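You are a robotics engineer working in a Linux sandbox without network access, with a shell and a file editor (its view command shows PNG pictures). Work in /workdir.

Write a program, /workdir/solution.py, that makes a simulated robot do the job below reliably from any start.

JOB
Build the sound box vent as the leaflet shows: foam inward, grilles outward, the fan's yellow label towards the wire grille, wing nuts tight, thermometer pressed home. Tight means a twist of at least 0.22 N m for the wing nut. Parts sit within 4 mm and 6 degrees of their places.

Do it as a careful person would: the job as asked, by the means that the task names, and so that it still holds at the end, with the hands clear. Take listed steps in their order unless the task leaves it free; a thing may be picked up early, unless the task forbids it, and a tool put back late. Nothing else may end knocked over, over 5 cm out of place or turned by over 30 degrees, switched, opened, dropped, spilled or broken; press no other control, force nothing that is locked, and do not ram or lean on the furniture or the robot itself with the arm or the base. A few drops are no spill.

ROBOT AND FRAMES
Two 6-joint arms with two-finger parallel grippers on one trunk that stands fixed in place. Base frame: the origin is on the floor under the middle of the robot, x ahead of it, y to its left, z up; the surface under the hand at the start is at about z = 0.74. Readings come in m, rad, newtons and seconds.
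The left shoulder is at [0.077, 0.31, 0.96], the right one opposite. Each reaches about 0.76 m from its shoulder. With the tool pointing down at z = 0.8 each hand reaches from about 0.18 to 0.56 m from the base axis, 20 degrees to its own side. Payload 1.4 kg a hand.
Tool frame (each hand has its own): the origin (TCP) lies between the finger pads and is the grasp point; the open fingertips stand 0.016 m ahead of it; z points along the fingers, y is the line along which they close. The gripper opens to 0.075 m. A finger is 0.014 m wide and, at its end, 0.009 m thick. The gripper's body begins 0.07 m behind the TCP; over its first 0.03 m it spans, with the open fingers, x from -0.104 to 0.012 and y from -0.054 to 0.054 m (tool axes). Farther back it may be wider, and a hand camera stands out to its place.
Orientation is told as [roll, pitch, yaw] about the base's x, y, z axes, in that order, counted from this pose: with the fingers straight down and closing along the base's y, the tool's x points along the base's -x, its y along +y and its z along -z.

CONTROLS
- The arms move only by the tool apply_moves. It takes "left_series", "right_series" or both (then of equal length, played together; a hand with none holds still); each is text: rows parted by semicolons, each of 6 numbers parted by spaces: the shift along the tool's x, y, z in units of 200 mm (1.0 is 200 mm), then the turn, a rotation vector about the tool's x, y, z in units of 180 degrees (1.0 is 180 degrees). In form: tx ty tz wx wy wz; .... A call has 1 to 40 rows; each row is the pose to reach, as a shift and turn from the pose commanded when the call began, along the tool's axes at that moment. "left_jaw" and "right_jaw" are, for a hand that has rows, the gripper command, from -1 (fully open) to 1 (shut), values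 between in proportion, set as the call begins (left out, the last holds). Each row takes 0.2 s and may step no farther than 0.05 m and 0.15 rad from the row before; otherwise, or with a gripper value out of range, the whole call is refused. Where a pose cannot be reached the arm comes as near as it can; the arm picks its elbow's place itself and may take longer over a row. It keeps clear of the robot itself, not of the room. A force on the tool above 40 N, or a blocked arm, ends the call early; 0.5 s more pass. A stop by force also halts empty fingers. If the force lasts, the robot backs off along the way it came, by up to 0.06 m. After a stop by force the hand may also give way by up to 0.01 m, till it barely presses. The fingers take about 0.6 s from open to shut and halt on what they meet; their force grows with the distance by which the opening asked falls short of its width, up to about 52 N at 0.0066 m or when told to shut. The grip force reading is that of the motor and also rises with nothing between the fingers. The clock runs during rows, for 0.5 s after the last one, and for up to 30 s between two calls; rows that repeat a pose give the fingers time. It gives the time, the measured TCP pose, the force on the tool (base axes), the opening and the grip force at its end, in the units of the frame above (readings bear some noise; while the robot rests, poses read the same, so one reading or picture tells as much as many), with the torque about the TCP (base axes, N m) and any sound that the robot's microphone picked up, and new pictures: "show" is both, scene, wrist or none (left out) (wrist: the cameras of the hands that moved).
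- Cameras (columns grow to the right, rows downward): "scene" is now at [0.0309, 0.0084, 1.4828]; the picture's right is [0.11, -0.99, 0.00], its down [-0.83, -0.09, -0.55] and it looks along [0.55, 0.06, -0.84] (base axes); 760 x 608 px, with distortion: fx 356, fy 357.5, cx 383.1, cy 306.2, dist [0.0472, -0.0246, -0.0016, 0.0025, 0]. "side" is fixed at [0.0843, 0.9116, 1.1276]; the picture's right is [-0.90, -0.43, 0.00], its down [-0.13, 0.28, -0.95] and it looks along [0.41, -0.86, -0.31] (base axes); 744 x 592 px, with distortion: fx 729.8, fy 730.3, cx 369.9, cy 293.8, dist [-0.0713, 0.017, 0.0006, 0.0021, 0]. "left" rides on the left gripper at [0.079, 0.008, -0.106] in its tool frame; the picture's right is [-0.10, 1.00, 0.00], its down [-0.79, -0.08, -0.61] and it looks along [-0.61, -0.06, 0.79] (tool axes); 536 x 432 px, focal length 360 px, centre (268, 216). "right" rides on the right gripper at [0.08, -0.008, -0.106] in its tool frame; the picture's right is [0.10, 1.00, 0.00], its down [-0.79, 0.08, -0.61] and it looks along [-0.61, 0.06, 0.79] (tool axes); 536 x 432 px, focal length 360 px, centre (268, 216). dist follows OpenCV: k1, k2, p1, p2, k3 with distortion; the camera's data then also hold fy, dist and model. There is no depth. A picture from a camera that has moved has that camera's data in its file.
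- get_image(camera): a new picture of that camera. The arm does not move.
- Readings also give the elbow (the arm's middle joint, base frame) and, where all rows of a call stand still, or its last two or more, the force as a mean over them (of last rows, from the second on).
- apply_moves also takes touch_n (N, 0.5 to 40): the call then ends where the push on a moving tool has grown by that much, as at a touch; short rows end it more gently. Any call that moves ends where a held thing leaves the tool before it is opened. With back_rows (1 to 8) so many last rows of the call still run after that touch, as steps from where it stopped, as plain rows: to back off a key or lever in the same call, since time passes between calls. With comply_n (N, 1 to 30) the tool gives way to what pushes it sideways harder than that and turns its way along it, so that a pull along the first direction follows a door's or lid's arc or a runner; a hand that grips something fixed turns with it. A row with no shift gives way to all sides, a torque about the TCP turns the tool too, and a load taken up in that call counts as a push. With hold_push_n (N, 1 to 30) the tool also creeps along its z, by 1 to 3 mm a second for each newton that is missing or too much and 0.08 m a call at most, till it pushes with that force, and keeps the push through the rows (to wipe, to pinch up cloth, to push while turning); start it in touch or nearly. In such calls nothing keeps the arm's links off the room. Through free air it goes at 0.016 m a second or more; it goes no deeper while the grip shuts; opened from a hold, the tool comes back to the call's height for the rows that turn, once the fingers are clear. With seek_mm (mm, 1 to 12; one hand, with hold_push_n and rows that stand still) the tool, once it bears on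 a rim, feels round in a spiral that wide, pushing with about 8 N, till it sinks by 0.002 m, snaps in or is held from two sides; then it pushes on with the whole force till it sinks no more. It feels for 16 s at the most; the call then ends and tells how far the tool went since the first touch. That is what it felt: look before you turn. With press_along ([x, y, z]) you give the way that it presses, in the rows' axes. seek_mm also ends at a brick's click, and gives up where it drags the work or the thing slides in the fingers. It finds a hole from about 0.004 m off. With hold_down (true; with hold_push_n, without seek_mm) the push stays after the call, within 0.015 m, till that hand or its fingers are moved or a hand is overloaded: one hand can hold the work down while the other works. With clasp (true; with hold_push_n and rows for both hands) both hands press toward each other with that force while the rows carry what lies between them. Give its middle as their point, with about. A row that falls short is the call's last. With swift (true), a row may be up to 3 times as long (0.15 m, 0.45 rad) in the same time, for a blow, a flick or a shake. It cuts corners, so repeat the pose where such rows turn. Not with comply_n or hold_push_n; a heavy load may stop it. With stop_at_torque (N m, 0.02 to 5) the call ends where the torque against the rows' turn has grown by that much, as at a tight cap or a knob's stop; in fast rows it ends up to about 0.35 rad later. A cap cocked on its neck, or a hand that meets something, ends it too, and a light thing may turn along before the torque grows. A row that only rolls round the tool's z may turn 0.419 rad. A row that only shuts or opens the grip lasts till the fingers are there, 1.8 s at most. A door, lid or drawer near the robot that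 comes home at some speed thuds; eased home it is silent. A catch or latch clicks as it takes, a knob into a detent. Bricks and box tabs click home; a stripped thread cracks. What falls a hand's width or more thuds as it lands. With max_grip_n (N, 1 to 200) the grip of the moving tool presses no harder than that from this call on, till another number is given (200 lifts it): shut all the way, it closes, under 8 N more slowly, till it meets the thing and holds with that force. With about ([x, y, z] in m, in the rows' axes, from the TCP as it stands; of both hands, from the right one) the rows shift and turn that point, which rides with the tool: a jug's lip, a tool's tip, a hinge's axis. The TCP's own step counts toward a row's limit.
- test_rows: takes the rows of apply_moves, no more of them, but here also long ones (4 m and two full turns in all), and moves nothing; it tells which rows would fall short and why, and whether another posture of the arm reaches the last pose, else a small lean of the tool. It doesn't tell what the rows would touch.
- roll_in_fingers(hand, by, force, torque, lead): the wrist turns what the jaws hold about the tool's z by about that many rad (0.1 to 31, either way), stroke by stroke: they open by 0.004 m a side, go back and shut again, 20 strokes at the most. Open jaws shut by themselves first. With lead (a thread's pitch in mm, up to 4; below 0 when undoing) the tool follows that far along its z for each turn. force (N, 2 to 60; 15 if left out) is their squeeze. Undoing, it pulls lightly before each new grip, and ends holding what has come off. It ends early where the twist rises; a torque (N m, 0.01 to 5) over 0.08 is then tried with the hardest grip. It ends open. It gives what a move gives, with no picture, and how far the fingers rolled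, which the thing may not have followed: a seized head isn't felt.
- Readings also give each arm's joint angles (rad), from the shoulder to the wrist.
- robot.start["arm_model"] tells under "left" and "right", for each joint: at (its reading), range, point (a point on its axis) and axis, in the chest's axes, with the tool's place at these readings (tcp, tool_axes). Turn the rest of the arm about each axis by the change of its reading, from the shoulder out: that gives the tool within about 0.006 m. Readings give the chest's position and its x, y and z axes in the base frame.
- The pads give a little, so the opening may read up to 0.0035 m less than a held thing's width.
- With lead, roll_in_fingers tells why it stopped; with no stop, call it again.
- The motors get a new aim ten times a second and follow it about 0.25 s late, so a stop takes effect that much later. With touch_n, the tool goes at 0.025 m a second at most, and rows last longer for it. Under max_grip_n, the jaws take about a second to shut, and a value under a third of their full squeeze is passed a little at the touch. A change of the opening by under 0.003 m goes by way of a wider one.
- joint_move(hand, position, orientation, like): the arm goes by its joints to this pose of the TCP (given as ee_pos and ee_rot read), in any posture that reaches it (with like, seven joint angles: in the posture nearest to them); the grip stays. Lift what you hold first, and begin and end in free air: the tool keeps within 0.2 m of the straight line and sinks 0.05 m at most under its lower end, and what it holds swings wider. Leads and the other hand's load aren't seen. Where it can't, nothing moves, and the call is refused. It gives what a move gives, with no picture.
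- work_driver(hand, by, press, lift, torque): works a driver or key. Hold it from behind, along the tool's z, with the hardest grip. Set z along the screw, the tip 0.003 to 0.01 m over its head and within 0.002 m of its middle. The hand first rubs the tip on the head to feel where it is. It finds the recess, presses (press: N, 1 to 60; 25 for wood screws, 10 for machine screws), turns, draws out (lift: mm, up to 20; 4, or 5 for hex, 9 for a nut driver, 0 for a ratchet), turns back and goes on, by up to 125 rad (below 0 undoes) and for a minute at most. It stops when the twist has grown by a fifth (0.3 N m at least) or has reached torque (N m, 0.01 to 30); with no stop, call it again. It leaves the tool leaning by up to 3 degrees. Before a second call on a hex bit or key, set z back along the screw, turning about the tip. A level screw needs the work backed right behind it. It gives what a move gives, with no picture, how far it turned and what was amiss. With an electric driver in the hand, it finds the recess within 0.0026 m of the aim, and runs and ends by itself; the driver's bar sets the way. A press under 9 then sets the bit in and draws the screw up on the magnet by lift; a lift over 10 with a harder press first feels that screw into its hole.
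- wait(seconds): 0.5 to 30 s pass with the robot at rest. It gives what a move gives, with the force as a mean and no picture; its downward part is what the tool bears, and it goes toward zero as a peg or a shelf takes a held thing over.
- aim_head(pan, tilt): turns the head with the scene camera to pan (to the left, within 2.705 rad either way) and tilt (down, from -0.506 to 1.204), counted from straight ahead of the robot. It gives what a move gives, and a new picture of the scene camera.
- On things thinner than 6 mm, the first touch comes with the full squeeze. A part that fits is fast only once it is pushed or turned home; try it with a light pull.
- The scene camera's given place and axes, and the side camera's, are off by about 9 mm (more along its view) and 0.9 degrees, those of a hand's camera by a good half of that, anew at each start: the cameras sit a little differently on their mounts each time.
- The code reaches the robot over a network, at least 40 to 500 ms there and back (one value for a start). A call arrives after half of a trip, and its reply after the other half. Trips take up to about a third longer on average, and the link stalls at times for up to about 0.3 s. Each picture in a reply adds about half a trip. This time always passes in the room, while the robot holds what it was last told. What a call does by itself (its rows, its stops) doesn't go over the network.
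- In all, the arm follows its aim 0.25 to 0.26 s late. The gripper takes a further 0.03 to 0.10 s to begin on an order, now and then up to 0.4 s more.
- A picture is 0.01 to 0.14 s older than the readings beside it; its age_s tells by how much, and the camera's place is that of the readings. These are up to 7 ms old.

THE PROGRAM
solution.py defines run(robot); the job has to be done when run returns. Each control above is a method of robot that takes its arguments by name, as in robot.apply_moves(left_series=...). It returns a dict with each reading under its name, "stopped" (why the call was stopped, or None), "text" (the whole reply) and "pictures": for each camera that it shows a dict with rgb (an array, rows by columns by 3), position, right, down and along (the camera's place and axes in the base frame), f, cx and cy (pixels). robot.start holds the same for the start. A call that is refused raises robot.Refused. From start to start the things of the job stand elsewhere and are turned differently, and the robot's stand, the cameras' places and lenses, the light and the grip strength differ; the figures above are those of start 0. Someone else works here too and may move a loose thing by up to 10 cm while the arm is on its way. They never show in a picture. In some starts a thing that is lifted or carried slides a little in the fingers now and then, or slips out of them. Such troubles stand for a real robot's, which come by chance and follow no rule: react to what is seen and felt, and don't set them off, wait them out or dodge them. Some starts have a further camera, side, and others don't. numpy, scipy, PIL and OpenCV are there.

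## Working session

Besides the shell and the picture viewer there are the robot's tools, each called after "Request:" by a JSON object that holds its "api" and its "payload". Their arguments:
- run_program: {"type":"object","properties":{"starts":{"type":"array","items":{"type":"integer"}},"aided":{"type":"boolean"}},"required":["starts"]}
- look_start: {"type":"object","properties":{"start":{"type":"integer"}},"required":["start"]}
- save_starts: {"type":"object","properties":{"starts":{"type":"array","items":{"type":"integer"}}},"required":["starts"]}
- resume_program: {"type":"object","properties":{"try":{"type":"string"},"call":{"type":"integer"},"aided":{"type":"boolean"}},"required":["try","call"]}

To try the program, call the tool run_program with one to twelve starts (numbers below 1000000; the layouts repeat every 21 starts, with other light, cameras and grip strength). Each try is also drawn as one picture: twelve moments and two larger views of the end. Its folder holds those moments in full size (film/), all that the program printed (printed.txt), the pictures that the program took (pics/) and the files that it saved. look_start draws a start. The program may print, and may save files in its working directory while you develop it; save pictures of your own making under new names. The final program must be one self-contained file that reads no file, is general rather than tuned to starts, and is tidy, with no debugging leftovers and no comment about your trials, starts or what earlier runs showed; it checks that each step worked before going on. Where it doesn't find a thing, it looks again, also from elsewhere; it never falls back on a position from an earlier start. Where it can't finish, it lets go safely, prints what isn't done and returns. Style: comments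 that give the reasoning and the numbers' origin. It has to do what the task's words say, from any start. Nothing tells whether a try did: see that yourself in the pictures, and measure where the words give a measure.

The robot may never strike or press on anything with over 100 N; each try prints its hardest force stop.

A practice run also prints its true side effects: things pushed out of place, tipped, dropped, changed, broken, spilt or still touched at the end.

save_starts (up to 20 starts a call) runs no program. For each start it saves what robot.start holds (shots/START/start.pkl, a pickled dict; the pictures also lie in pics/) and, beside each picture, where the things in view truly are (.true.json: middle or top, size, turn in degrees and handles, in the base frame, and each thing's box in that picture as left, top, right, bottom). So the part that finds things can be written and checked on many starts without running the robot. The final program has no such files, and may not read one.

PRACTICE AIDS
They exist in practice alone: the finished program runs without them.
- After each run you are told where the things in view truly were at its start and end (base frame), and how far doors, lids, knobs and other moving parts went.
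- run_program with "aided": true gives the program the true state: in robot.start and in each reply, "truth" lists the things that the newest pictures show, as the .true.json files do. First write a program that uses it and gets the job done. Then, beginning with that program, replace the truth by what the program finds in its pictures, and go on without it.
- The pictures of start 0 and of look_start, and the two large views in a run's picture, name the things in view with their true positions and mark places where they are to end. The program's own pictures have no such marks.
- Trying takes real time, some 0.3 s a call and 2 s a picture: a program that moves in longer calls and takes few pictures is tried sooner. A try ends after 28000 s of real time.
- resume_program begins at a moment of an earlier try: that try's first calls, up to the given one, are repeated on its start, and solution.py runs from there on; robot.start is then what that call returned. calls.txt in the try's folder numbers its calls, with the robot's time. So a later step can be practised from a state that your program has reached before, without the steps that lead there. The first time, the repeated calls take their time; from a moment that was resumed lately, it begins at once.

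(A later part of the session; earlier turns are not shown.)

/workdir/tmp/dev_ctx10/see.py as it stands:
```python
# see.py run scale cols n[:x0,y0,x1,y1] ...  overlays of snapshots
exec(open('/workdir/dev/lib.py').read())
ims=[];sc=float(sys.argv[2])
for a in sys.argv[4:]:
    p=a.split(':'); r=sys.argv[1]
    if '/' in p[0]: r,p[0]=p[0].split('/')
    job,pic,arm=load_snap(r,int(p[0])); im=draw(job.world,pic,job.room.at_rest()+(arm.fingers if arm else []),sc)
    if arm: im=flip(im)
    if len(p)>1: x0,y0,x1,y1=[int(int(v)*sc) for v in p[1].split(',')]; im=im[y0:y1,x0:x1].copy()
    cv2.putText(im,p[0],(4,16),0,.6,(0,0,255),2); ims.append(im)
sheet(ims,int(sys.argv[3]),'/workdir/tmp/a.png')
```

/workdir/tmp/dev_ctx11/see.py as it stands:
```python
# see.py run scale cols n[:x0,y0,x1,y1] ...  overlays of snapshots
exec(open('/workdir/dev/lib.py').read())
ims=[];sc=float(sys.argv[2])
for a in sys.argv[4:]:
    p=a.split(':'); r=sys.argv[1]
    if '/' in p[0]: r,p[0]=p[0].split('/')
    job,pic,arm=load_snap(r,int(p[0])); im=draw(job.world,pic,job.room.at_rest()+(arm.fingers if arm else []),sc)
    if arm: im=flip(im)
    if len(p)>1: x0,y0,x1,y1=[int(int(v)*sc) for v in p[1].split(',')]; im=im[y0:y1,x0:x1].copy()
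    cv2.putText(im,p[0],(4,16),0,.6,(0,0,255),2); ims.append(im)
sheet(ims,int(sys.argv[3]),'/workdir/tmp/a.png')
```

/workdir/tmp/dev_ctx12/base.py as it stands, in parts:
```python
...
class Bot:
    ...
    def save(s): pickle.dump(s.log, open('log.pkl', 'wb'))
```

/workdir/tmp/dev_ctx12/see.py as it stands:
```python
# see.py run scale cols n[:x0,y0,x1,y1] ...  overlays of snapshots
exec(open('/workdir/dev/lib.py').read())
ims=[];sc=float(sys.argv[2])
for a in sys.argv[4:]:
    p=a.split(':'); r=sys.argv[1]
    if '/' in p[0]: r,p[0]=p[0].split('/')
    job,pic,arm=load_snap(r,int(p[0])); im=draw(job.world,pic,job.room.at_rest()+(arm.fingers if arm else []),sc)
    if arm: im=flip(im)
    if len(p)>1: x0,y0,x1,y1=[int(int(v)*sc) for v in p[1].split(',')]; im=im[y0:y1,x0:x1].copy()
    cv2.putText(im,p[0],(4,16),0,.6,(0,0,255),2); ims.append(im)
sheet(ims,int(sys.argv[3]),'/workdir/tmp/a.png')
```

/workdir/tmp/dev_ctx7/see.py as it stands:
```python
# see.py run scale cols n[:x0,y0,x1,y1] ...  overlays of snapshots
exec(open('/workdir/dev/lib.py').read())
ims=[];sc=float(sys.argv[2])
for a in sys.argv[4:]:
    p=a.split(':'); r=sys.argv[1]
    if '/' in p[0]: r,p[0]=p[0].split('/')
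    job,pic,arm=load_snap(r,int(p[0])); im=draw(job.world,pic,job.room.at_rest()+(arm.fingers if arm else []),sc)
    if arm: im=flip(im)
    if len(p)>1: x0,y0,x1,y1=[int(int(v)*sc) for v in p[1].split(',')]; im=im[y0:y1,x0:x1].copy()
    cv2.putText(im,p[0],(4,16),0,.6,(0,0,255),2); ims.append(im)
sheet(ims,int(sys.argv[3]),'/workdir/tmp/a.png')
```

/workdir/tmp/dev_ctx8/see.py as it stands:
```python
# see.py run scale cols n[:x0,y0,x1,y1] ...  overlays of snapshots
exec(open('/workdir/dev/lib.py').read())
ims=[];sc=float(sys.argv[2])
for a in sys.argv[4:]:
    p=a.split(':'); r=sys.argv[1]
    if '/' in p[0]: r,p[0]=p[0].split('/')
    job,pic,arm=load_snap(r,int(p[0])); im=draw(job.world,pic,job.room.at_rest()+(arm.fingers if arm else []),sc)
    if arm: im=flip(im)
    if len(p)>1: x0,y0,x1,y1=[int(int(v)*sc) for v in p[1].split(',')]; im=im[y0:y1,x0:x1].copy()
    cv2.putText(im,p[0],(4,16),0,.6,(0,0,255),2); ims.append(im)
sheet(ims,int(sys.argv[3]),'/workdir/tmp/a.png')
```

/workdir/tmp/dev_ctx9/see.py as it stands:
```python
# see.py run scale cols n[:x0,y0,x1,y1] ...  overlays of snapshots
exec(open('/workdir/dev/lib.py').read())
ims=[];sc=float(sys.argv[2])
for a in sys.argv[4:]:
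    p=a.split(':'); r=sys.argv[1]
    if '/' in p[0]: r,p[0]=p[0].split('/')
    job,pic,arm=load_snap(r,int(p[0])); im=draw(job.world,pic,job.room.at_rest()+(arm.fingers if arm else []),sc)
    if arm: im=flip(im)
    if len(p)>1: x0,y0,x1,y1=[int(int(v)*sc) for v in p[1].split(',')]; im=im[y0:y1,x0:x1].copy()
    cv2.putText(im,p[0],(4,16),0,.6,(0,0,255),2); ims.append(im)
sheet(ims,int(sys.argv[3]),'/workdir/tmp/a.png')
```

```bash
cd /workdir; for r in 025_start138 027_start159 028_start180 029_start201; do echo "#### $r"; grep -nE "^== step|plan (stand|pin|rake)|stroked|find fan|TROUBLE|FAILED" runs/$r/out.txt | sed -n 1,60p | cut -c1-210 | grep -A14 -E "step 6" ; done
```

```text
#### 025_start138
32:== step 6 (fan 0) call 30 cpu 42.15 t 113.60
35:   find fan False 2.12 (0.45 34781.92 17355.15) (2.62 2.58 2.57 2.57 2.47) 3388 [435.4 -266.7 752.2] [1.0 0.0 -0.0] 90.09
37:  plan stand up fan right 17 0.69 [371.7 -262.3 761.7 454.5 -268.0 824.1] [0.6 -0.0 -0.8]
42:   stroked [2.0 -0.3 0.8] [-3.5 0.4 0.9]
45:   find fan False 2.25 (0.53 25575.59 13792.28) (2.14 2.19 2.25 0.48 1.94) 3097 [440.0 -267.3 752.6] [-0.0 -1.0 -0.0] -2.30
47:  plan stand up fan right 12 0.61 [377.8 -263.1 761.7 455.4 -268.4 824.1] [0.6 -0.0 -0.8]
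51:   stroked [2.4 -0.2 0.4] [-3.3 0.8 0.2]
54:   find fan False 2.37 (0.61 29238.55 16704.84) (2.37 2.30 2.33 0.32 2.09) 4105 [442.5 -266.3 752.9] [-0.1 -1.0 0.0] -3.91
56:  plan stand up fan right 12 0.57 [381.4 -262.2 761.7 456.0 -267.2 824.1] [0.6 -0.0 -0.8]
60:   stroked [0.5 -0.4 0.6] [-2.8 -0.4 0.4]
63:   find fan False 2.14 (0.54 25502.85 14417.28) (2.14 2.14 2.09 2.13 2.02) 3025 [441.9 -266.4 752.3] [1.0 -0.1 0.0] 85.76
65:  plan stand up fan right 12 0.58 [380.5 -262.3 761.7 456.2 -267.4 824.1] [0.6 -0.0 -0.8]
69:   stroked [-0.9 0.7 -0.1] [-2.6 0.1 -0.3]
72:   find fan False 2.66 (0.67 33562.24 19463.08) (2.66 1.06 0.61 1.84 2.27) 4033 [442.3 -267.0 752.5] [-0.1 -1.0 -0.0] -4.01
74:  plan stand up fan right 12 0.57 [381.1 -262.9 761.7 456.5 -268.0 824.1] [0.6 -0.0 -0.8]
#### 027_start159
33:== step 6 (fan 0) call 29 cpu 41.83 t 105.30
36:   find fan False 2.38 (0.60 30859.56 18058.22) (2.78 2.70 2.84 2.72 2.88) 3673 [447.3 -242.9 752.9] [1.0 0.1 -0.0] 93.10
38:  plan stand up fan right 19 0.62 [383.3 -241.8 759.3 466.8 -243.2 820.3] [0.6 -0.0 -0.8]
43:   stroked [1.9 1.5 0.6] [-2.9 0.2 0.6]
46:   find fan False 2.71 (0.71 27039.27 15106.44) (2.32 2.28 2.57 2.71 2.37) 3169 [452.5 -244.2 753.1] [-1.0 0.0 -0.0] -91.53
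48:  plan stand up fan right 13 0.54 [390.9 -243.1 759.3 466.9 -244.5 820.9] [0.6 -0.0 -0.8]
52:   stroked [-1.6 2.7 -0.1] [-2.8 0.0 0.2]
56:   find fan False 3.20 (0.86 22035.93 11900.66) (2.63 2.72 2.90 3.20 2.55) 2233 [453.2 -243.6 752.3] [-0.0 -1.0 0.0] 177.97
59:   find fan False 2.92 (0.72 30345.40 16453.95) (2.90 2.96 2.98 2.88 3.42) 3745 [466.2 -243.8 752.0] [1.0 -0.0 0.0] 87.99
61:  plan stand up fan right 13 0.40 [404.5 -242.4 759.3 467.1 -243.8 821.1] [0.6 -0.0 -0.8]
66:   stroked [-0.3 0.0 1.7] [-2.9 0.3 0.5]
69:   find fan False 2.97 (0.73 29617.98 16136.30) (2.57 2.64 2.94 2.97 2.51) 3313 [453.0 -244.0 752.9] [0.0 1.0 0.0] 178.24
71:  plan stand up fan right 16 0.54 [391.5 -242.6 759.3 467.6 -244.3 820.7] [0.6 -0.0 -0.8]
75:   stroked [-0.8 1.6 -0.2] [-3.2 -0.3 1.3]
78:   find fan False 2.87 (0.77 29766.07 16478.74) (2.87 1.18 0.44 1.45 2.46) 3385 [453.7 -245.0 752.7] [-1.0 0.0 -0.0] -91.59
#### 028_start180
33:== step 6 (fan 0) call 26 cpu 56.68 t 109.50
36:   find fan False 1.46 (0.35 25682.32 16906.03) (1.81 1.85 1.87 1.81 1.96) 2956 [418.5 -256.8 752.5] [0.0 -1.0 0.0] 1.48
39:   find fan False 2.10 (0.52 32867.77 20301.89) (2.01 2.05 1.98 1.89 2.60) 3028 [420.1 -256.8 752.7] [-1.0 -0.0 0.0] 91.86
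41:  plan stand up fan right 15 3.01 [395.2 -262.1 784.5 478.4 -265.0 841.5] [0.5 0.2 -0.9]
68:   stroked [-1.1 -0.7 -1.0] [-3.8 1.2 0.7]
71:   find fan False 1.81 (0.46 23614.02 16196.93) (1.78 1.67 1.81 1.74 1.56) 2665 [434.2 -260.8 752.9] [1.0 -0.0 0.0] -92.33
74:   find fan False 2.60 (0.68 34361.97 20962.79) (2.37 2.39 2.37 2.35 3.10) 3172 [427.5 -260.2 753.1] [-0.0 -1.0 0.0] 178.02
76:  plan stand up fan right 17 2.40 [405.2 -261.5 785.1 480.9 -263.9 843.1] [0.5 -0.0 -0.9]
103:   stroked [0.2 -0.5 0.8] [-2.5 -0.7 0.3]
106:   find fan False 2.34 (0.61 25454.98 15822.77) (1.65 1.55 1.49 1.52 2.34) 3025 [427.3 -260.6 752.4] [-1.0 0.0 0.0] 87.49
108:  plan stand up fan right 8 2.45 [404.8 -261.8 785.1 480.4 -264.5 841.9] [0.5 -0.0 -0.9]
135:   stroked [0.6 0.4 1.1] [-3.1 0.2 0.7]
138:   find fan False 2.40 (0.64 29693.86 18725.41) (1.62 2.39 2.40 2.37 1.69) 3673 [436.5 -258.6 752.3] [-0.0 -1.0 -0.0] 177.73
140:  plan stand up fan right 8 2.12 [414.2 -259.8 785.1 489.1 -262.6 842.5] [0.5 -0.0 -0.9]
141:FAILED 6 m, thing)
#### 029_start201
98:== step 6 (fan 0) call 103 cpu 89.02 t 256.40
101:   find fan False 2.18 (0.43 34960.98 16362.69) (2.53 2.68 2.61 2.57 2.58) 3892 [432.7 -276.4 752.3] [-0.0 -1.0 -0.0] -0.55
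102:  plan stand up fan right 15 3.45 [426.4 -298.8 785.8 426.8 -189.0 842.4] [0.2 0.5 -0.9]
103:  plan pin left [-116.8 -16.5 17.5] -3.20
109:   stroked [-6.1 -23.7 -20.3] [-0.9 -8.8 9.5]
112:   find fan False 2.10 (0.42 43387.88 21221.16) (2.07 2.10 2.03 1.96 2.01) 3172 [431.6 -259.1 751.4] [-0.0 -1.0 0.0] -0.67
113:  plan stand up fan right 14 3.11 [425.3 -281.6 785.8 425.7 -188.9 841.5] [0.2 0.5 -0.9]
114:  plan pin left [-76.6 -76.9 16.1] -3.04
121:   stroked [-10.3 -24.3 -15.9] [-2.9 -8.8 6.6]
124:   find fan False 1.99 (0.37 45588.73 22164.50) (1.97 1.98 1.82 0.65 1.99) 3388 [433.5 -256.6 751.9] [-0.2 -1.0 -0.0] -9.49
125:  plan stand up fan right 13 3.33 [421.8 -281.4 779.8 420.2 -177.9 835.7] [0.5 0.3 -0.8]
126:  plan pin left [-84.7 -70.1 16.1] -3.08
133:   stroked [-15.7 -29.6 -7.7] [-4.1 -6.3 7.6]
136:   find fan False 1.86 (0.33 39953.60 19227.70) (1.86 1.82 1.69 1.68 1.67) 3604 [433.2 -240.1 751.8] [1.0 -0.0 -0.0] 87.37
137:  plan stand up fan right 15 3.13 [428.8 -261.4 782.0 425.7 -174.3 838.1] [0.2 0.4 -0.9]
```

```bash
cd /workdir; cat dev/k7.py
```

```text
PITCH = 0.001
# The job asks for 0.22 N m; the reading holds up to 0.1 N m of the wrist's own friction, and some noise.
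# A buffer that is turned along adds about as much again.
TIGHT, BUFFER_DRAG = 0.4, 0.1
# A nut slides 7.5 mm on to its stud before the thread takes, and meets its buffer a little over 12 half turns later.
NUT_START, FREE_HALF_TURNS = STUD_TOP - 7.5, 11


class Winder:
    """A hand that turns one nut clockwise by its hub, in half turns, since the wings repeat so and the wrist has little more."""

    def __init__(self, nut, seat):
        self.nut, self.seat, self.half_turns, self.angle = nut, seat, 0, 0.0

    def note(self, sigma):
        """Tell the belief how far down its stud the nut has come, and how it is turned."""
        sunk = (self.half_turns + self.angle / math.pi) * PITCH / 2
        self.nut.put(self.seat.parent, self.seat.T @ flat_pose(0, 0, -sunk, -self.angle), sigma)

    def begin(self, arm):
        """Start from where the hand has the nut. Of the arm's errors only the joints' offsets tell in a turn; the rest drop out."""
        ways = grips("nut").pose
        grip = ways[np.abs(ways - inv(self.nut.pose) @ arm.pose).sum((1, 2)).argmin()]
        self.arm, self.offsets, self.axis = arm, arm.offsets, inv(arm.pose) @ pose(self.nut.pose[:3, 3])
        self.centred = pose(inv(grip)[:3, 3], self.axis[:3, :3])
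        self.start = fk(arm.name, arm.q + self.offsets) @ self.axis @ flat_pose(0, 0, self.half_turns * PITCH / 2, self.angle)
        self.note(SEATED)
        # How much higher than planned the hand is to close, and how far it sags below its aim.
        arm.held, self.higher, self.sag = None, 0.0, 0.0

    def turn_to(self, angle, step, pause=0, **options):
        """After a pause of so many rows, turn the hand in rows of that step, as deep as the thread leads.
        Returns the torque at rest, or None if the turn was stopped."""
        arm, angles = self.arm, np.linspace(self.angle, angle, 1 + max(1, math.ceil(abs(angle - self.angle) / step - 1e-6)))[1:]
        level = self.higher - (self.half_turns + 0.5) * PITCH / 2
        path = ik(arm.name, self.start @ flat_pose(0, 0, level + self.sag, -angles) @ inv(self.axis), self.offsets)[0]
        # The wrist follows about half a row later than the rest of the arm.
        path[:-1, 3:] += 0.5 * np.diff(path[:, 3:], axis=0)
        reply = arm.follow([arm.q] * pause + list(path), learn=False, swift=step > 0.15, **options)
        at = inv(self.start) @ fk(arm.name, arm.q + self.offsets) @ self.axis
        reached = (1 - yaw_of(at)) % (2 * math.pi) - 1
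        say("   twist", self.half_turns, angle / DEG, reached / DEG, reply["t"], (at[:3, 3] - level * Z) * 1e3, self.higher * 1e3, arm.force, np.array(reply[arm.name + "_wrist_torque"]) * 100, arm.width * 1e3)
        self.angle = reached if reply["stopped"] else angle
        if arm.jaw:
            self.sag = np.clip(self.sag + 0.7 * (level - at[2, 3]), -0.003, 0.005)
        elif not 0.008 < arm.width < 0.023:
            raise Trouble("the fingers have lost the nut")
        return None if reply["stopped"] else reply[arm.name + "_wrist_torque"][2]

    def regrip(self):
        """Go back round the wings with open fingers, and take the hub anew, in the middle of the pads."""
        arm, self.axis = self.arm, self.centred
        self.half_turns += 1
        for _ in range(3):
            self.turn_to(0, 0.35, 2, jaw=0.056)
            arm.set_jaw(0)
            if 0.011 < arm.width < 0.017:
                return
            # Fingers that stand wider than the hub have caught the buffer below it; narrower, they are too high.
            say("   regrip", arm.width * 1e3)
            self.higher = np.clip(self.higher + 0.0015 * np.sign(arm.width - 0.014), -0.003, 0.003)
        if not 0.008 < arm.width < 0.023:
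            raise Trouble("the fingers do not find the nut")

    def advance(self, by, step, **options):
        if self.angle > math.pi - 0.01:
            self.regrip()
        return self.turn_to(min(self.angle + by, math.pi), step, **options)

    def run_down(self):
        while self.half_turns + self.angle / math.pi < FREE_HALF_TURNS - 0.01:
            # A stop may come of a mere jolt; the torque at rest tells.
            if self.advance(math.pi, 0.29, stop_at_torque=0.3) is None and (self.advance(2 * DEG, 0.07) or 0) > 0.2:
                return

    def tighten(self):
        # A stop comes 0.3 s late and the wrist gives 0.18 N m a degree, so the hand turns slowly; since the
        # torque reads true only at rest, it goes on in small steps from the first sign of resistance.
        fine, limit = 1, self.half_turns + 14
        while self.half_turns < limit:
            torque = self.advance(2 * DEG, 0.07) if fine else self.advance(60 * DEG, 0.03, stop_at_torque=0.2)
            if fine and torque is not None and torque > TIGHT + BUFFER_DRAG * (self.arm.width > 0.017):
                say("   tight", self.half_turns, self.angle / DEG, torque)
                return
            fine = 8 if torque is None or torque > 0.2 else max(fine - 1, 0)
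        raise Trouble("the nut does not get tight")


class Job(Hands):
    def survey(self):
        for name, arm in self.arms.items():
            raised = up(max(0, 0.97 - arm.pose[2, 3])) @ arm.pose
            arm.follow([ik(name, raised)[0], ik(name, park_pose(name))[0]], jaw=OPENING)
        self.rig.call("aim_head", pan=0.0, tilt=0.95)
        self.room.survey(self.rig.picture("scene"))
        self.floor, self.lid, self.seated, self.winders = self.room.things["floor"][0], self.room.things["lid"][0], {}, {}

    def calibrate(self):
        for name in ("right", "left"):
            arm = self.arms[name]
            for point, far in ((self.floor.pose[:3, 3], 0.34), (self.room.things["tray" if name == "right" else "rack"][0].pose[:3, 3], 0.3)):
                self.view(arm, point, far)
                self.glance(arm)
        self.room.place_table()

    def draw_near(self):
        """The lid can come no nearer than the floor lets it, and an upright hand can turn a nut only within 0.46 m of its arm's root."""
        def farthest(T):
            studs = carry(T, np.insert(np.array(STUDS) * MM, 2, 0, axis=1))
            return np.min([np.linalg.norm((studs - arm_root(hand))[..., :2], axis=-1) for hand in SIDE], 0).max(-1)

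        def price(T):
            return 40 * T[:, 0, 3] + 150 * np.maximum(farthest(T) - 0.445, 0) + 5 * np.abs(T[:, 0, 0]) + 10 * np.abs(T[:, 1, 3] - y)

        for attempt in range(4):
            with contextlib.suppress(Trouble):
                if attempt:
                    self.locate(self.floor)
                x, y = self.floor.pose[:2, 3]
                if x + 0.16 * abs(self.floor.pose[0, 0]) > 0.39 or farthest(self.floor.pose) > 0.46:
                    self.drag(self.floor, np.arange(min(x, 0.36), x + 0.001, 0.005), y + np.arange(-5, 6) * 0.01, np.arange(81, 100, 3) * DEG, price)
                return
            self.recover()
        self.locate(self.floor)

    def seats(self, kind, k, both=False):
        x, y, yaw = SEATS[kind][k]
        return [Seat(self.floor, place(x, y, yaw + a), TAB * MM, -0.0065 * (kind == "wall")) for a in ((0, 180) if both else (0,))]

    def panel(self, thing, seats):
        self.bring(thing, seats)
        self.seated[thing] = seats

    def inner(self, kind, k):
        """Of several alike, the nearest goes first, which clears the way to the farther ones."""
        waiting = [thing for thing in self.room.things[kind] if thing not in self.seated]
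        thing = min(waiting, key=lambda thing: (thing.parent is None, middle(thing)[0]))
        self.panel(thing, self.seats(kind, k, kind in ("baffle", "filter")))

    def inspect(self):
        """A panel that was nudged may stay leaning in its slot, by 12 degrees. Look at each, and seat such a one anew."""
        waiting = list(self.seated)
        for look in range(6):
            if not waiting:
                return
            point = np.mean([middle(thing) for thing in waiting[:None if look < 2 else 1]], 0)
            arm = self.arms["left" if (point[1] > 0) == (look % 2 == 0) else "right"]
            self.view(arm, point, 0.3, variety=0.1 * look)
            picture = self.glance(arm)
            for thing in list(waiting):
                saved, seat, shares = self.world.save(), thing.pose, []
                for sigma in (SEATED, spread(1, 2, 7, 2)):
                    self.world.restore(saved)
                    thing.loosen(sigma)
                    shares.append(fit(self.world, picture, [thing], tries=100))
                say("   inspect", thing.name, shares, gap(seat, thing.pose)[:3] * 1e3, gap(seat, thing.pose)[3:] / DEG)
                if shares[1] > max(shares[0] + 0.15, 0.45) and not sits(thing, seat, spread(3.5, 3, 4.5, 5)):
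                    self.bring(thing, self.seated[thing])
                    break
                self.world.restore(saved)
                if shares[0] > 0.4:
                    waiting.remove(thing)

    def wall(self, k):
        self.inspect()
        near = min(self.seats("wall", 0) + self.seats("wall", 1), key=lambda seat: seat.pose[0, 3] * (1 - 2 * k))
        self.panel(self.room.things["wall"][k], [near])

    def close_lid(self):
        self.inspect()
        seat = Seat(self.floor, place(0, 0, 0, TALL), (STUD_TOP - TALL) * MM)
        raked = True
        for attempt in range(8):
            with contextlib.suppress(Trouble):
                if not self.lid.sure:
                    self.locate(self.lid)
                # At full stretch a hand aims badly, so the lid is first drawn near, and a strained grip is taken only in the end.
                arm, grip, _ = Planner(self.room, self.lid).leg([seat], self.rests(self.lid)) or [None] * 3
                say("   elbow", arm and arm.solve(skewed(self.lid, self.lid.pose @ grip.pose, grip.skew))[0][2] / DEG)
                if arm and arm.solve(skewed(self.lid, self.lid.pose @ grip.pose, grip.skew))[0][2] > (42 - 3 * attempt) * DEG:
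                    break
                (x, y), self.lid.sure, raked = self.lid.pose[:2, 3], False, not raked
                if raked or not self.drag(self.lid, np.arange(0.48, x - 0.01, 0.005), y + np.arange(-4, 5) * 0.01, [yaw_of(self.floor.pose)],
                                          lambda T: 40 * T[:, 0, 3] - 10 * np.abs(T[:, 1, 3]), 6):
                    raked = True
                    self.rake(self.lid)
            self.recover()
        self.bring(self.lid, [seat])

    def studs(self, kind, height, twist=0.0):
        """Seats on each stud that waits for such a part, with the part's foot that high above the floor."""
        def bears(part, at):
            return any(thing.parent is self.floor and np.allclose(thing.T[:2, 3] / MM, at, atol=20) for thing in self.room.things[part])

        return [Seat(self.floor, place(*at, yaw, height), (STUD_TOP - height) * MM, twist=twist)
                for at in STUDS if not bears(kind, at) and (kind == "buffer" or bears("buffer", at))
                for yaw in range(0, 360, 20 if twist else 360)]

    def buffer(self, k):
        self.bring(self.room.things["buffer"][k], self.studs("buffer", TALL + LID))

    def screw(self, work, k):
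        """Work on a nut, which is first brought to a stud if it is not on one."""
        nut = self.room.things["nut"][k]
        for _ in range(3):
            if nut not in self.winders:
                self.winders[nut] = Winder(nut, self.bring(nut, self.studs("nut", NUT_START, -math.pi), self.lower))
            if self.wind(self.winders[nut], work):
                return
            del self.winders[nut]
            nut.hang(None, np.zeros(6))
            nut.sure = False
        raise Trouble("a wing nut does not stay on its stud")

    def wind(self, winder, work):
        """Take a nut on its stud, work on it and let go; after trouble, look at it and begin anew. False if it is not there."""
        for attempt in range(5):
            try:
                arm = next((arm for arm in self.arms.values() if arm.held), None)
                if not arm:
                    arm, grip, _ = Planner(self.room, winder.nut, variety=attempt).leg([winder.seat]) or [None] * 3
                    if not arm:
                        raise Trouble("no hand can turn the nut")
                    self.take(arm, winder.nut, grip)
                winder.begin(arm)
                work(winder)
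                arm.relax()
                arm.set_jaw(0.056)
                arm.lift(0.035)
                self.floor.loosen(spread(2, 0, 0, 1), True)
                if self.read_wings(arm, winder):
                    return True
            except Trouble as trouble:
                say("  TROUBLE", trouble, self.rig.robot.n)
                self.floor.loosen(spread(4, 0, 0, 1.5), True)
                self.recover()
            if not self.find_wings(winder):
                return False
        raise Trouble("a wing nut cannot be turned")

    def find_wings(self, winder):
        for look in range(4):
            with contextlib.suppress(Trouble):
                if look == 2:
                    self.review()
                winder.note(SEATED)
                arm = self.arms["left" if middle(winder.nut)[1] > 0 else "right"]
                self.view(arm, middle(winder.nut), 0.18, variety=0.1)
                if self.read_wings(arm, winder):
                    return True
        return False

    def read_wings(self, arm, winder):
        """See whether a nut is on its stud, and how it is turned: the hub slips in the pads until the wings bear on them."""
        nut, done = winder.nut, winder.half_turns * math.pi + winder.angle
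        winder.note(SEATED)
        picture, T = self.glance(arm, nut), nut.pose
        merit = hunt(self.world, picture, nut, T @ flat_pose(0, 0, 0, np.arange(-15, 15) * 6 * DEG), spread(1, 2, 0.5, 4))
        say("   wings", merit, *self.world.note, gap(T, nut.pose)[:3] * 1e3, gap(T, nut.pose)[3:] / DEG)
        snap(self, picture, nut)  # DEV
        there = merit > 0.4 and sits(nut, T, spread(4, 8, 15, 1))
        if there:
            # A half turn that is all but done counts as done, so that the next grip has the whole range before it.
            turns, angle = divmod(done - wrap(yaw_of(inv(T) @ nut.pose), math.pi) + 0.15, math.pi)
            winder.half_turns, winder.angle = int(turns), angle - 0.15
        winder.note(SEATED)
        tell(self, nut)  # DEV
        tell(self, self.lid)  # DEV
        return there

    def thermometer(self):
        """Stand its stem in the lid's hole, as deep as the grip allows, and push it home with the fingertips."""
        thing, home = self.room.things["thermometer"][0], place(*PROBE_HOLE, 0, LID)
        self.bring(thing, [Seat(self.lid, place(*PROBE_HOLE, yaw, LID + out), (30 - out) * MM, cost=out / 10)
                           for out in (8, 18) for yaw in range(0, 360, 30)])
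        thing.loosen(spread(0, 5, 0, 0))
        tips = self.lid.pose @ home @ up(0.0098) @ np.array([tip_pinch(heading(a), tilt) for a in range(0, 360, 20) for tilt in (0, 12, 24)])
        for push in (0.015, 0.028, 0.04):
            options = [(strain(np.minimum(*arm.solve(up(np.array([[-push], [0.04]])) @ tips)[1])) - 3 * tips[:, 2, 2] * -1, arm) for arm in self.arms.values()]
            cost, arm = min(options, key=lambda option: option[0].min())
            grip = inv(self.lid.pose) @ tips[cost.argmin()]
            arm.jaw = 0.002
            self.travel(arm, up(0.04) @ self.lid.pose @ grip)
            self.glance(arm, thing)
            arm.home_in(up(0.025) @ self.lid.pose @ grip, 0.002, tries=2)
            arm.glide(up(-push) @ self.lid.pose @ grip, step=0.005, learn=False)
            say("   pushed", gap(self.lid.pose @ grip, arm.pose)[:3] * 1e3, arm.force)
            arm.relax()
            arm.lift(0.04)
            thing.put(self.lid, home, spread(0.5, 4, 1, 0))
            self.view(arm, middle(thing), 0.2, [1, 0, -0.7])
            self.sight(arm, thing)
            say("   lies", thing.T[:3, 3] * 1e3)
            if thing.T[2, 3] - home[2, 3] < 0.0025:
                return
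        raise Trouble("the thermometer does not go home")

    def steps(self):
        """The leaflet's steps in their order, as (what it brings about, what to call)."""
        def each(name, step, order):
            return [(f"{name} {n + 1} of {len(order)}", functools.partial(step, k)) for n, k in enumerate(order)]

        return [("parts found", self.survey), ("cameras matched", self.calibrate), ("floor set ready", self.draw_near),
                *each("baffle", functools.partial(self.inner, "baffle"), (2, 1, 0)),
                *[(kind, functools.partial(self.inner, kind, 0)) for kind in ("fan", "filter", "louvre", "grille")],
                *each("side wall", self.wall, (0, 1)), ("lid", self.close_lid), *each("buffer", self.buffer, range(4)),
                # The studs stand outside the walls, so one tight nut alone would lever the lid up: all four go on loosely first.
                *each("wing nut started", functools.partial(self.screw, Winder.run_down), range(4)),
                *each("wing nut tight", functools.partial(self.screw, Winder.tighten), (3, 2, 1, 0, 3, 2)),
                ("thermometer", self.thermometer)]


def run(robot):
    job = Job(robot)
    steps = job.steps()
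    try:
        while steps:
            steps[0][1]()
            steps.pop(0)
        print("The vent is built.")
    except (Trouble, robot.Refused) as trouble:
        print(f"Stopped: {trouble}. Not done: {', '.join(name for name, _ in steps)}.")
    finally:
        job.give_up()
```

```bash
cd /workdir; python dev/see.py 029_start201 1 3 101 112 124 >/dev/null 2>&1; cp tmp/a.png tmp/b.png; python dev/see.py 028_start180 1 3 39 74 106 > /dev/null 2>&1; python - <<'E'
from PIL import Image
a=Image.open('/workdir/tmp/a.png');b=Image.open('/workdir/tmp/b.png')
im=Image.new('RGB',(max(a.width,b.width),a.height+b.height)); im.paste(b,(0,0)); im.paste(a,(0,b.height)); im.save('/workdir/tmp/a.png')
E
sed -n 33,72p runs/028_start180/out.txt | cut -c1-200
```

```text
== step 6 (fan 0) call 26 cpu 56.68 t 109.50
   glance right 0.54 0.73 [10.9 1.7 4.6] [0.0 -1.5 -0.1]
      @28
   find fan False 1.46 (0.35 25682.32 16906.03) (1.81 1.85 1.87 1.81 1.96) 2956 [418.5 -256.8 752.5] [0.0 -1.0 0.0] 1.48
   glance right 0.63 0.76 [-2.4 -13.9 1.8] [-1.5 -0.5 -0.6]
      @30
   find fan False 2.10 (0.52 32867.77 20301.89) (2.01 2.05 1.98 1.89 2.60) 3028 [420.1 -256.8 752.7] [-1.0 -0.0 0.0] 91.86
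   truth fan [431.0 -265.0 752.0] 91.00 90 belief off [-10.9 8.2 0.7]
  plan stand up fan right 15 3.01 [395.2 -262.1 784.5 478.4 -265.0 841.5] [0.5 0.2 -0.9]
   glance right 0.42 0.51 [-1.0 -3.8 -7.2] [3.0 -0.3 -0.1]
      @32
   confirm fan 1 0.58 30323.42 0.71 [0.0 0.6 -0.2] [-0.1 -0.2 0.2]
   confirm fan 4 0.62 30199.83 0.71 [0.2 1.2 -0.5] [0.0 -0.3 0.1]
   at [-1.0 7.5 -0.0] [420.5 -261.0 780.7] [-3.5 0.5 2.2]
   truth fan [435.0 -267.0 752.0] 87.00 90 belief off [-13.9 10.1 0.0]
   at [0.2 7.9 0.4] [420.4 -262.1 779.8] [0.7 1.8 0.1]
   truth fan [435.0 -268.0 752.0] 87.00 90 belief off [-13.9 11.1 0.0]
   at [0.5 7.3 0.4] [420.9 -262.5 780.0] [-2.6 0.9 -2.5]
   truth fan [435.0 -268.0 753.0] 87.00 90 belief off [-13.9 11.1 -1.0]
   at [0.6 6.4 1.0] [420.0 -262.5 792.5] [-1.0 -0.1 -2.9]
   truth fan [435.0 -268.0 754.0] 87.00 88 belief off [-13.9 11.1 -2.0]
   at [-1.1 -1.3 -0.0] [427.0 -262.1 809.1] [0.4 0.4 -1.6]
   truth fan [435.0 -268.0 752.0] 87.00 90 belief off [-13.9 11.1 0.0]
   at [-0.8 -0.9 -0.5] [429.8 -262.6 819.8] [-0.8 0.7 -2.5]
   truth fan [435.0 -268.0 752.0] 87.00 90 belief off [-13.9 11.1 0.0]
   at [-1.2 -1.3 0.2] [436.4 -262.3 828.5] [-0.5 1.0 -2.2]
   truth fan [435.0 -268.0 752.0] 87.00 90 belief off [-13.9 11.1 0.0]
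   at [-1.0 -0.8 0.5] [444.4 -262.5 834.9] [-1.9 1.0 0.2]
   truth fan [435.0 -268.0 752.0] 87.00 90 belief off [-13.9 11.1 0.0]
   at [-1.1 -0.5 1.0] [454.8 -262.6 839.0] [-2.4 0.6 0.5]
   truth fan [435.0 -268.0 752.0] 87.00 90 belief off [-13.9 11.1 0.0]
   at [-1.3 -0.1 -0.0] [466.0 -262.9 841.9] [-2.8 -0.9 0.6]
   truth fan [435.0 -268.0 752.0] 87.00 90 belief off [-13.9 11.1 0.0]
   at [-1.1 -0.7 -1.0] [479.4 -263.8 842.3] [-3.8 1.2 0.7]
   truth fan [435.0 -268.0 752.0] 87.00 90 belief off [-13.9 11.1 0.0]
   stroked [-1.1 -0.7 -1.0] [-3.8 1.2 0.7]
   glance right 0.48 0.74 [12.8 -4.0 4.8] [-0.6 -0.3 -0.2]
      @60
   find fan False 1.81 (0.46 23614.02 16196.93) (1.78 1.67 1.81 1.74 1.56) 2665 [434.2 -260.8 752.9] [1.0 -0.0 0.0] -92.33
   glance right 0.56 0.77 [-3.4 -7.7 1.9] [-0.3 0.0 -0.0]
```

View /workdir/tmp/a.png

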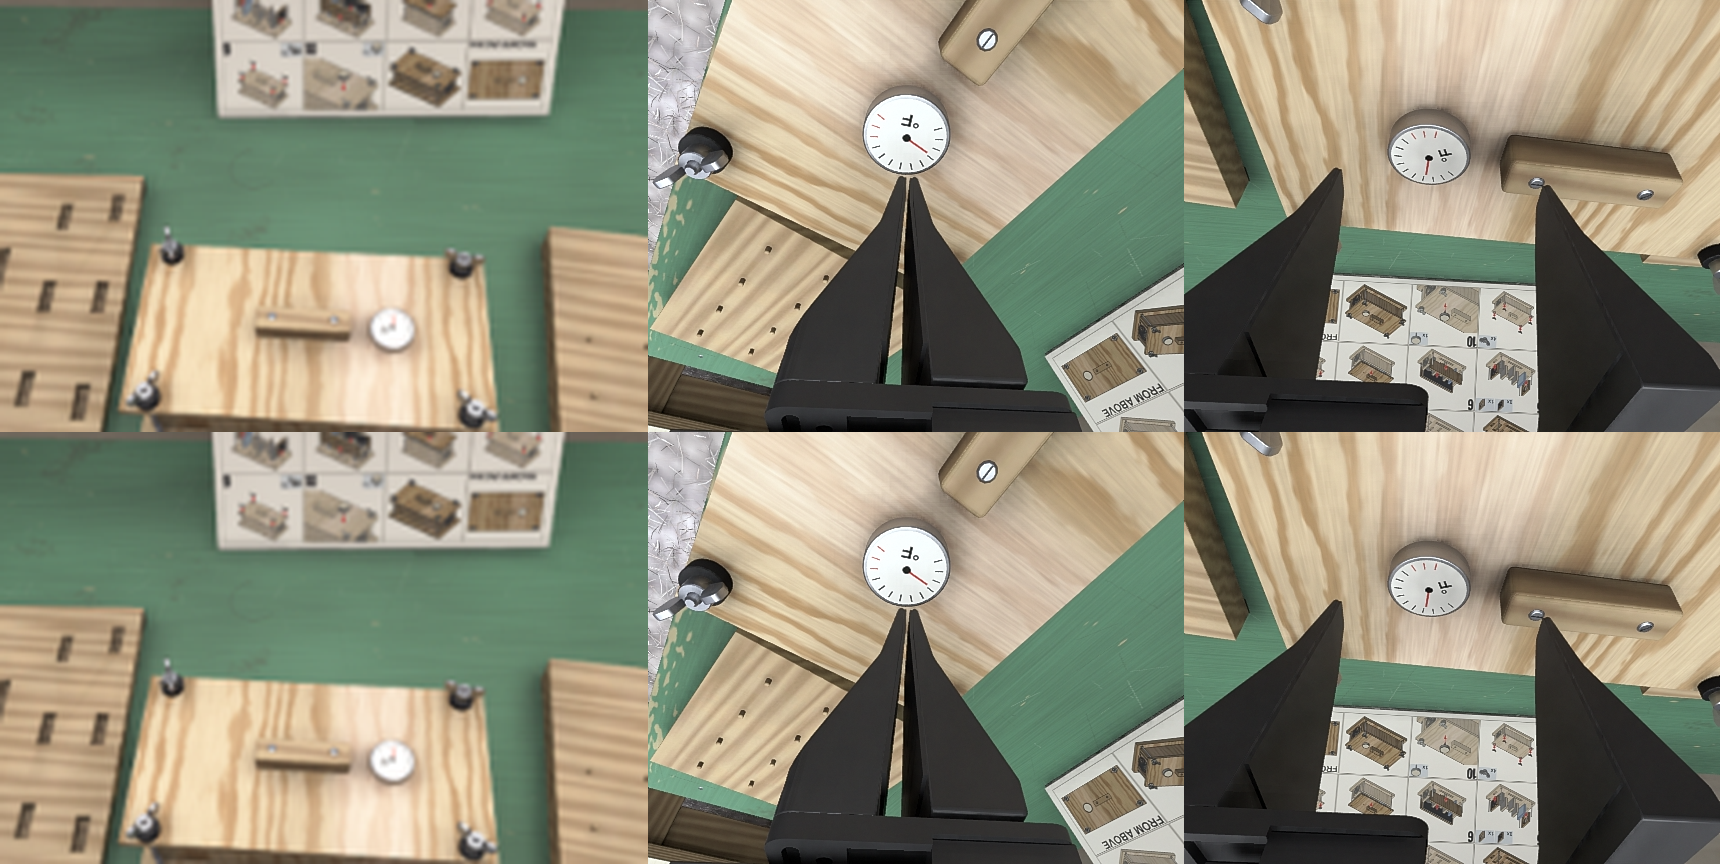

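```bash
cd /workdir; cat dev/see.py; ls runs/029_start201 | grep snap | tr '\n' ' '; export OMP_NUM_THREADS=1 OPENBLAS_NUM_THREADS=1; python dev/see.py 029_start201 1 3 105 111 123 2>&1 | tail -3; grep -n "@" runs/029_start201/out.txt | sed -n 20,40p | tr '\n' ' '
```

```text
# see.py run scale cols n[:x0,y0,x1,y1] ...  overlays of snapshots
exec(open('/workdir/dev/lib.py').read())
ims=[];sc=float(sys.argv[2])
for a in sys.argv[4:]:
    p=a.split(':'); r=sys.argv[1]
    if '/' in p[0]: r,p[0]=p[0].split('/')
    job,pic,arm=load_snap(r,int(p[0])); im=draw(job.world,pic,job.room.at_rest()+(arm.fingers if arm else []),sc)
    if arm: im=flip(im)
    if len(p)>1: x0,y0,x1,y1=[int(int(v)*sc) for v in p[1].split(',')]; im=im[y0:y1,x0:x1].copy()
    cv2.putText(im,p[0],(4,16),0,.6,(0,0,255),2); ims.append(im)
sheet(ims,int(sys.argv[3]),'/workdir/tmp/a.png')
snap_006.pkl snap_009.pkl snap_012.pkl snap_014.pkl snap_017.pkl snap_029.pkl snap_032.pkl snap_034.pkl snap_043.pkl snap_053.pkl snap_055.pkl snap_057.pkl snap_065.pkl snap_077.pkl snap_079.pkl snap_081.pkl snap_090.pkl snap_103.pkl snap_106.pkl snap_109.pkl snap_113.pkl snap_123.pkl snap_126.pkl snap_131.pkl snap_142.pkl snap_145.pkl snap_149.pkl snap_160.pkl snap_163.pkl snap_167.pkl snap_177.pkl snap_180.pkl snap_184.pkl snap_194.pkl snap_197.pkl snap_201.pkl snap_212.pkl snap_215.pkl snap_219.pkl snap_230.pkl snap_236.pkl snap_246.pkl snap_257.pkl snap_259.pkl snap_267.pkl snap_274.pkl snap_282.pkl snap_285.pkl snap_292.pkl snap_304.pkl snap_307.pkl snap_315.pkl snap_329.pkl snap_332.pkl snap_335.pkl snap_338.pkl snap_347.pkl snap_356.pkl snap_366.pkl snap_369.pkl snap_372.pkl snap_375.pkl snap_384.pkl snap_391.pkl snap_394.pkl snap_401.pkl snap_410.pkl snap_418.pkl snap_421.pkl snap_424.pkl snap_427.pkl snap_430.pkl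 snap_432.pkl snap_441.pkl snap_443.pkl snap_452.pkl snap_454.pkl snap_460.pkl snap_462.pkl snap_468.pkl snap_470.pkl snap_476.pkl snap_478.pkl snap_487.pkl snap_490.pkl snap_497.pkl snap_499.pkl snap_509.pkl snap_511.pkl snap_519.pkl snap_521.pkl snap_530.pkl snap_533.pkl snap_546.pkl snap_568.pkl                 ~~~~~~~~~^^^^^^^^^^^^^
  File "<string>", line 67, in load_snap
FileNotFoundError: [Errno 2] No such file or directory: '/workdir/runs/029_start201/snap_105.pkl'
105:      @109 107:      @113 111:      @123 116:      @126 118:      @131 123:      @142 128:      @145 130:      @149 135:      @160 140:      @163 142:      @167 146:      @177 151:      @180 153:      @184 158:      @194 163:      @197 165:      @201 170:      @212 175:      @215 177:      @219 182:      @230 
```

```bash
cd /workdir; export OMP_NUM_THREADS=1 OPENBLAS_NUM_THREADS=1; python dev/see.py 029_start201 1 3 106 113 123 126 142 160 2>&1 | tail -3; sed -n 98,125p runs/029_start201/out.txt | cut -c1-200
```

```text
== step 6 (fan 0) call 103 cpu 89.02 t 256.40
   glance right 0.60 0.75 [0.5 -7.9 2.7] [-0.9 -0.9 -0.2]
      @106
   find fan False 2.18 (0.43 34960.98 16362.69) (2.53 2.68 2.61 2.57 2.58) 3892 [432.7 -276.4 752.3] [-0.0 -1.0 -0.0] -0.55
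  plan stand up fan right 15 3.45 [426.4 -298.8 785.8 426.8 -189.0 842.4] [0.2 0.5 -0.9]
  plan pin left [-116.8 -16.5 17.5] -3.20
   glance left 0.47 0.72 [-1.1 -0.4 -0.6] [-0.4 0.0 0.2]
      @109
   glance right 0.52 0.73 [4.4 -3.4 -3.9] [0.0 -0.5 -0.2]
      @113
   confirm fan 1 0.58 26251.70 0.94 [-0.3 -0.6 -0.2] [-0.3 0.3 -0.4]
   stroked [-6.1 -23.7 -20.3] [-0.9 -8.8 9.5]
   glance right 0.58 0.70 [2.5 1.1 0.8] [0.1 -0.3 0.2]
      @123
   find fan False 2.10 (0.42 43387.88 21221.16) (2.07 2.10 2.03 1.96 2.01) 3172 [431.6 -259.1 751.4] [-0.0 -1.0 0.0] -0.67
  plan stand up fan right 14 3.11 [425.3 -281.6 785.8 425.7 -188.9 841.5] [0.2 0.5 -0.9]
  plan pin left [-76.6 -76.9 16.1] -3.04
   glance left 0.62 0.74 [-0.0 0.7 0.6] [-0.1 0.7 -0.3]
      @126
   glance right 0.54 0.77 [3.3 -3.7 -3.4] [-0.2 -0.5 -0.2]
      @131
   confirm fan 1 0.50 28470.78 0.96 [-0.1 -0.2 -0.6] [-0.3 -0.3 -0.4]
   confirm fan 4 0.52 28476.01 0.96 [-0.3 -0.3 -0.6] [-0.6 -0.4 -0.6]
   stroked [-10.3 -24.3 -15.9] [-2.9 -8.8 6.6]
   glance right 0.56 0.67 [2.0 0.3 3.3] [0.0 -0.5 0.3]
      @142
   find fan False 1.99 (0.37 45588.73 22164.50) (1.97 1.98 1.82 0.65 1.99) 3388 [433.5 -256.6 751.9] [-0.2 -1.0 -0.0] -9.49
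  plan stand up fan right 13 3.33 [421.8 -281.4 779.8 420.2 -177.9 835.7] [0.5 0.3 -0.8]
```

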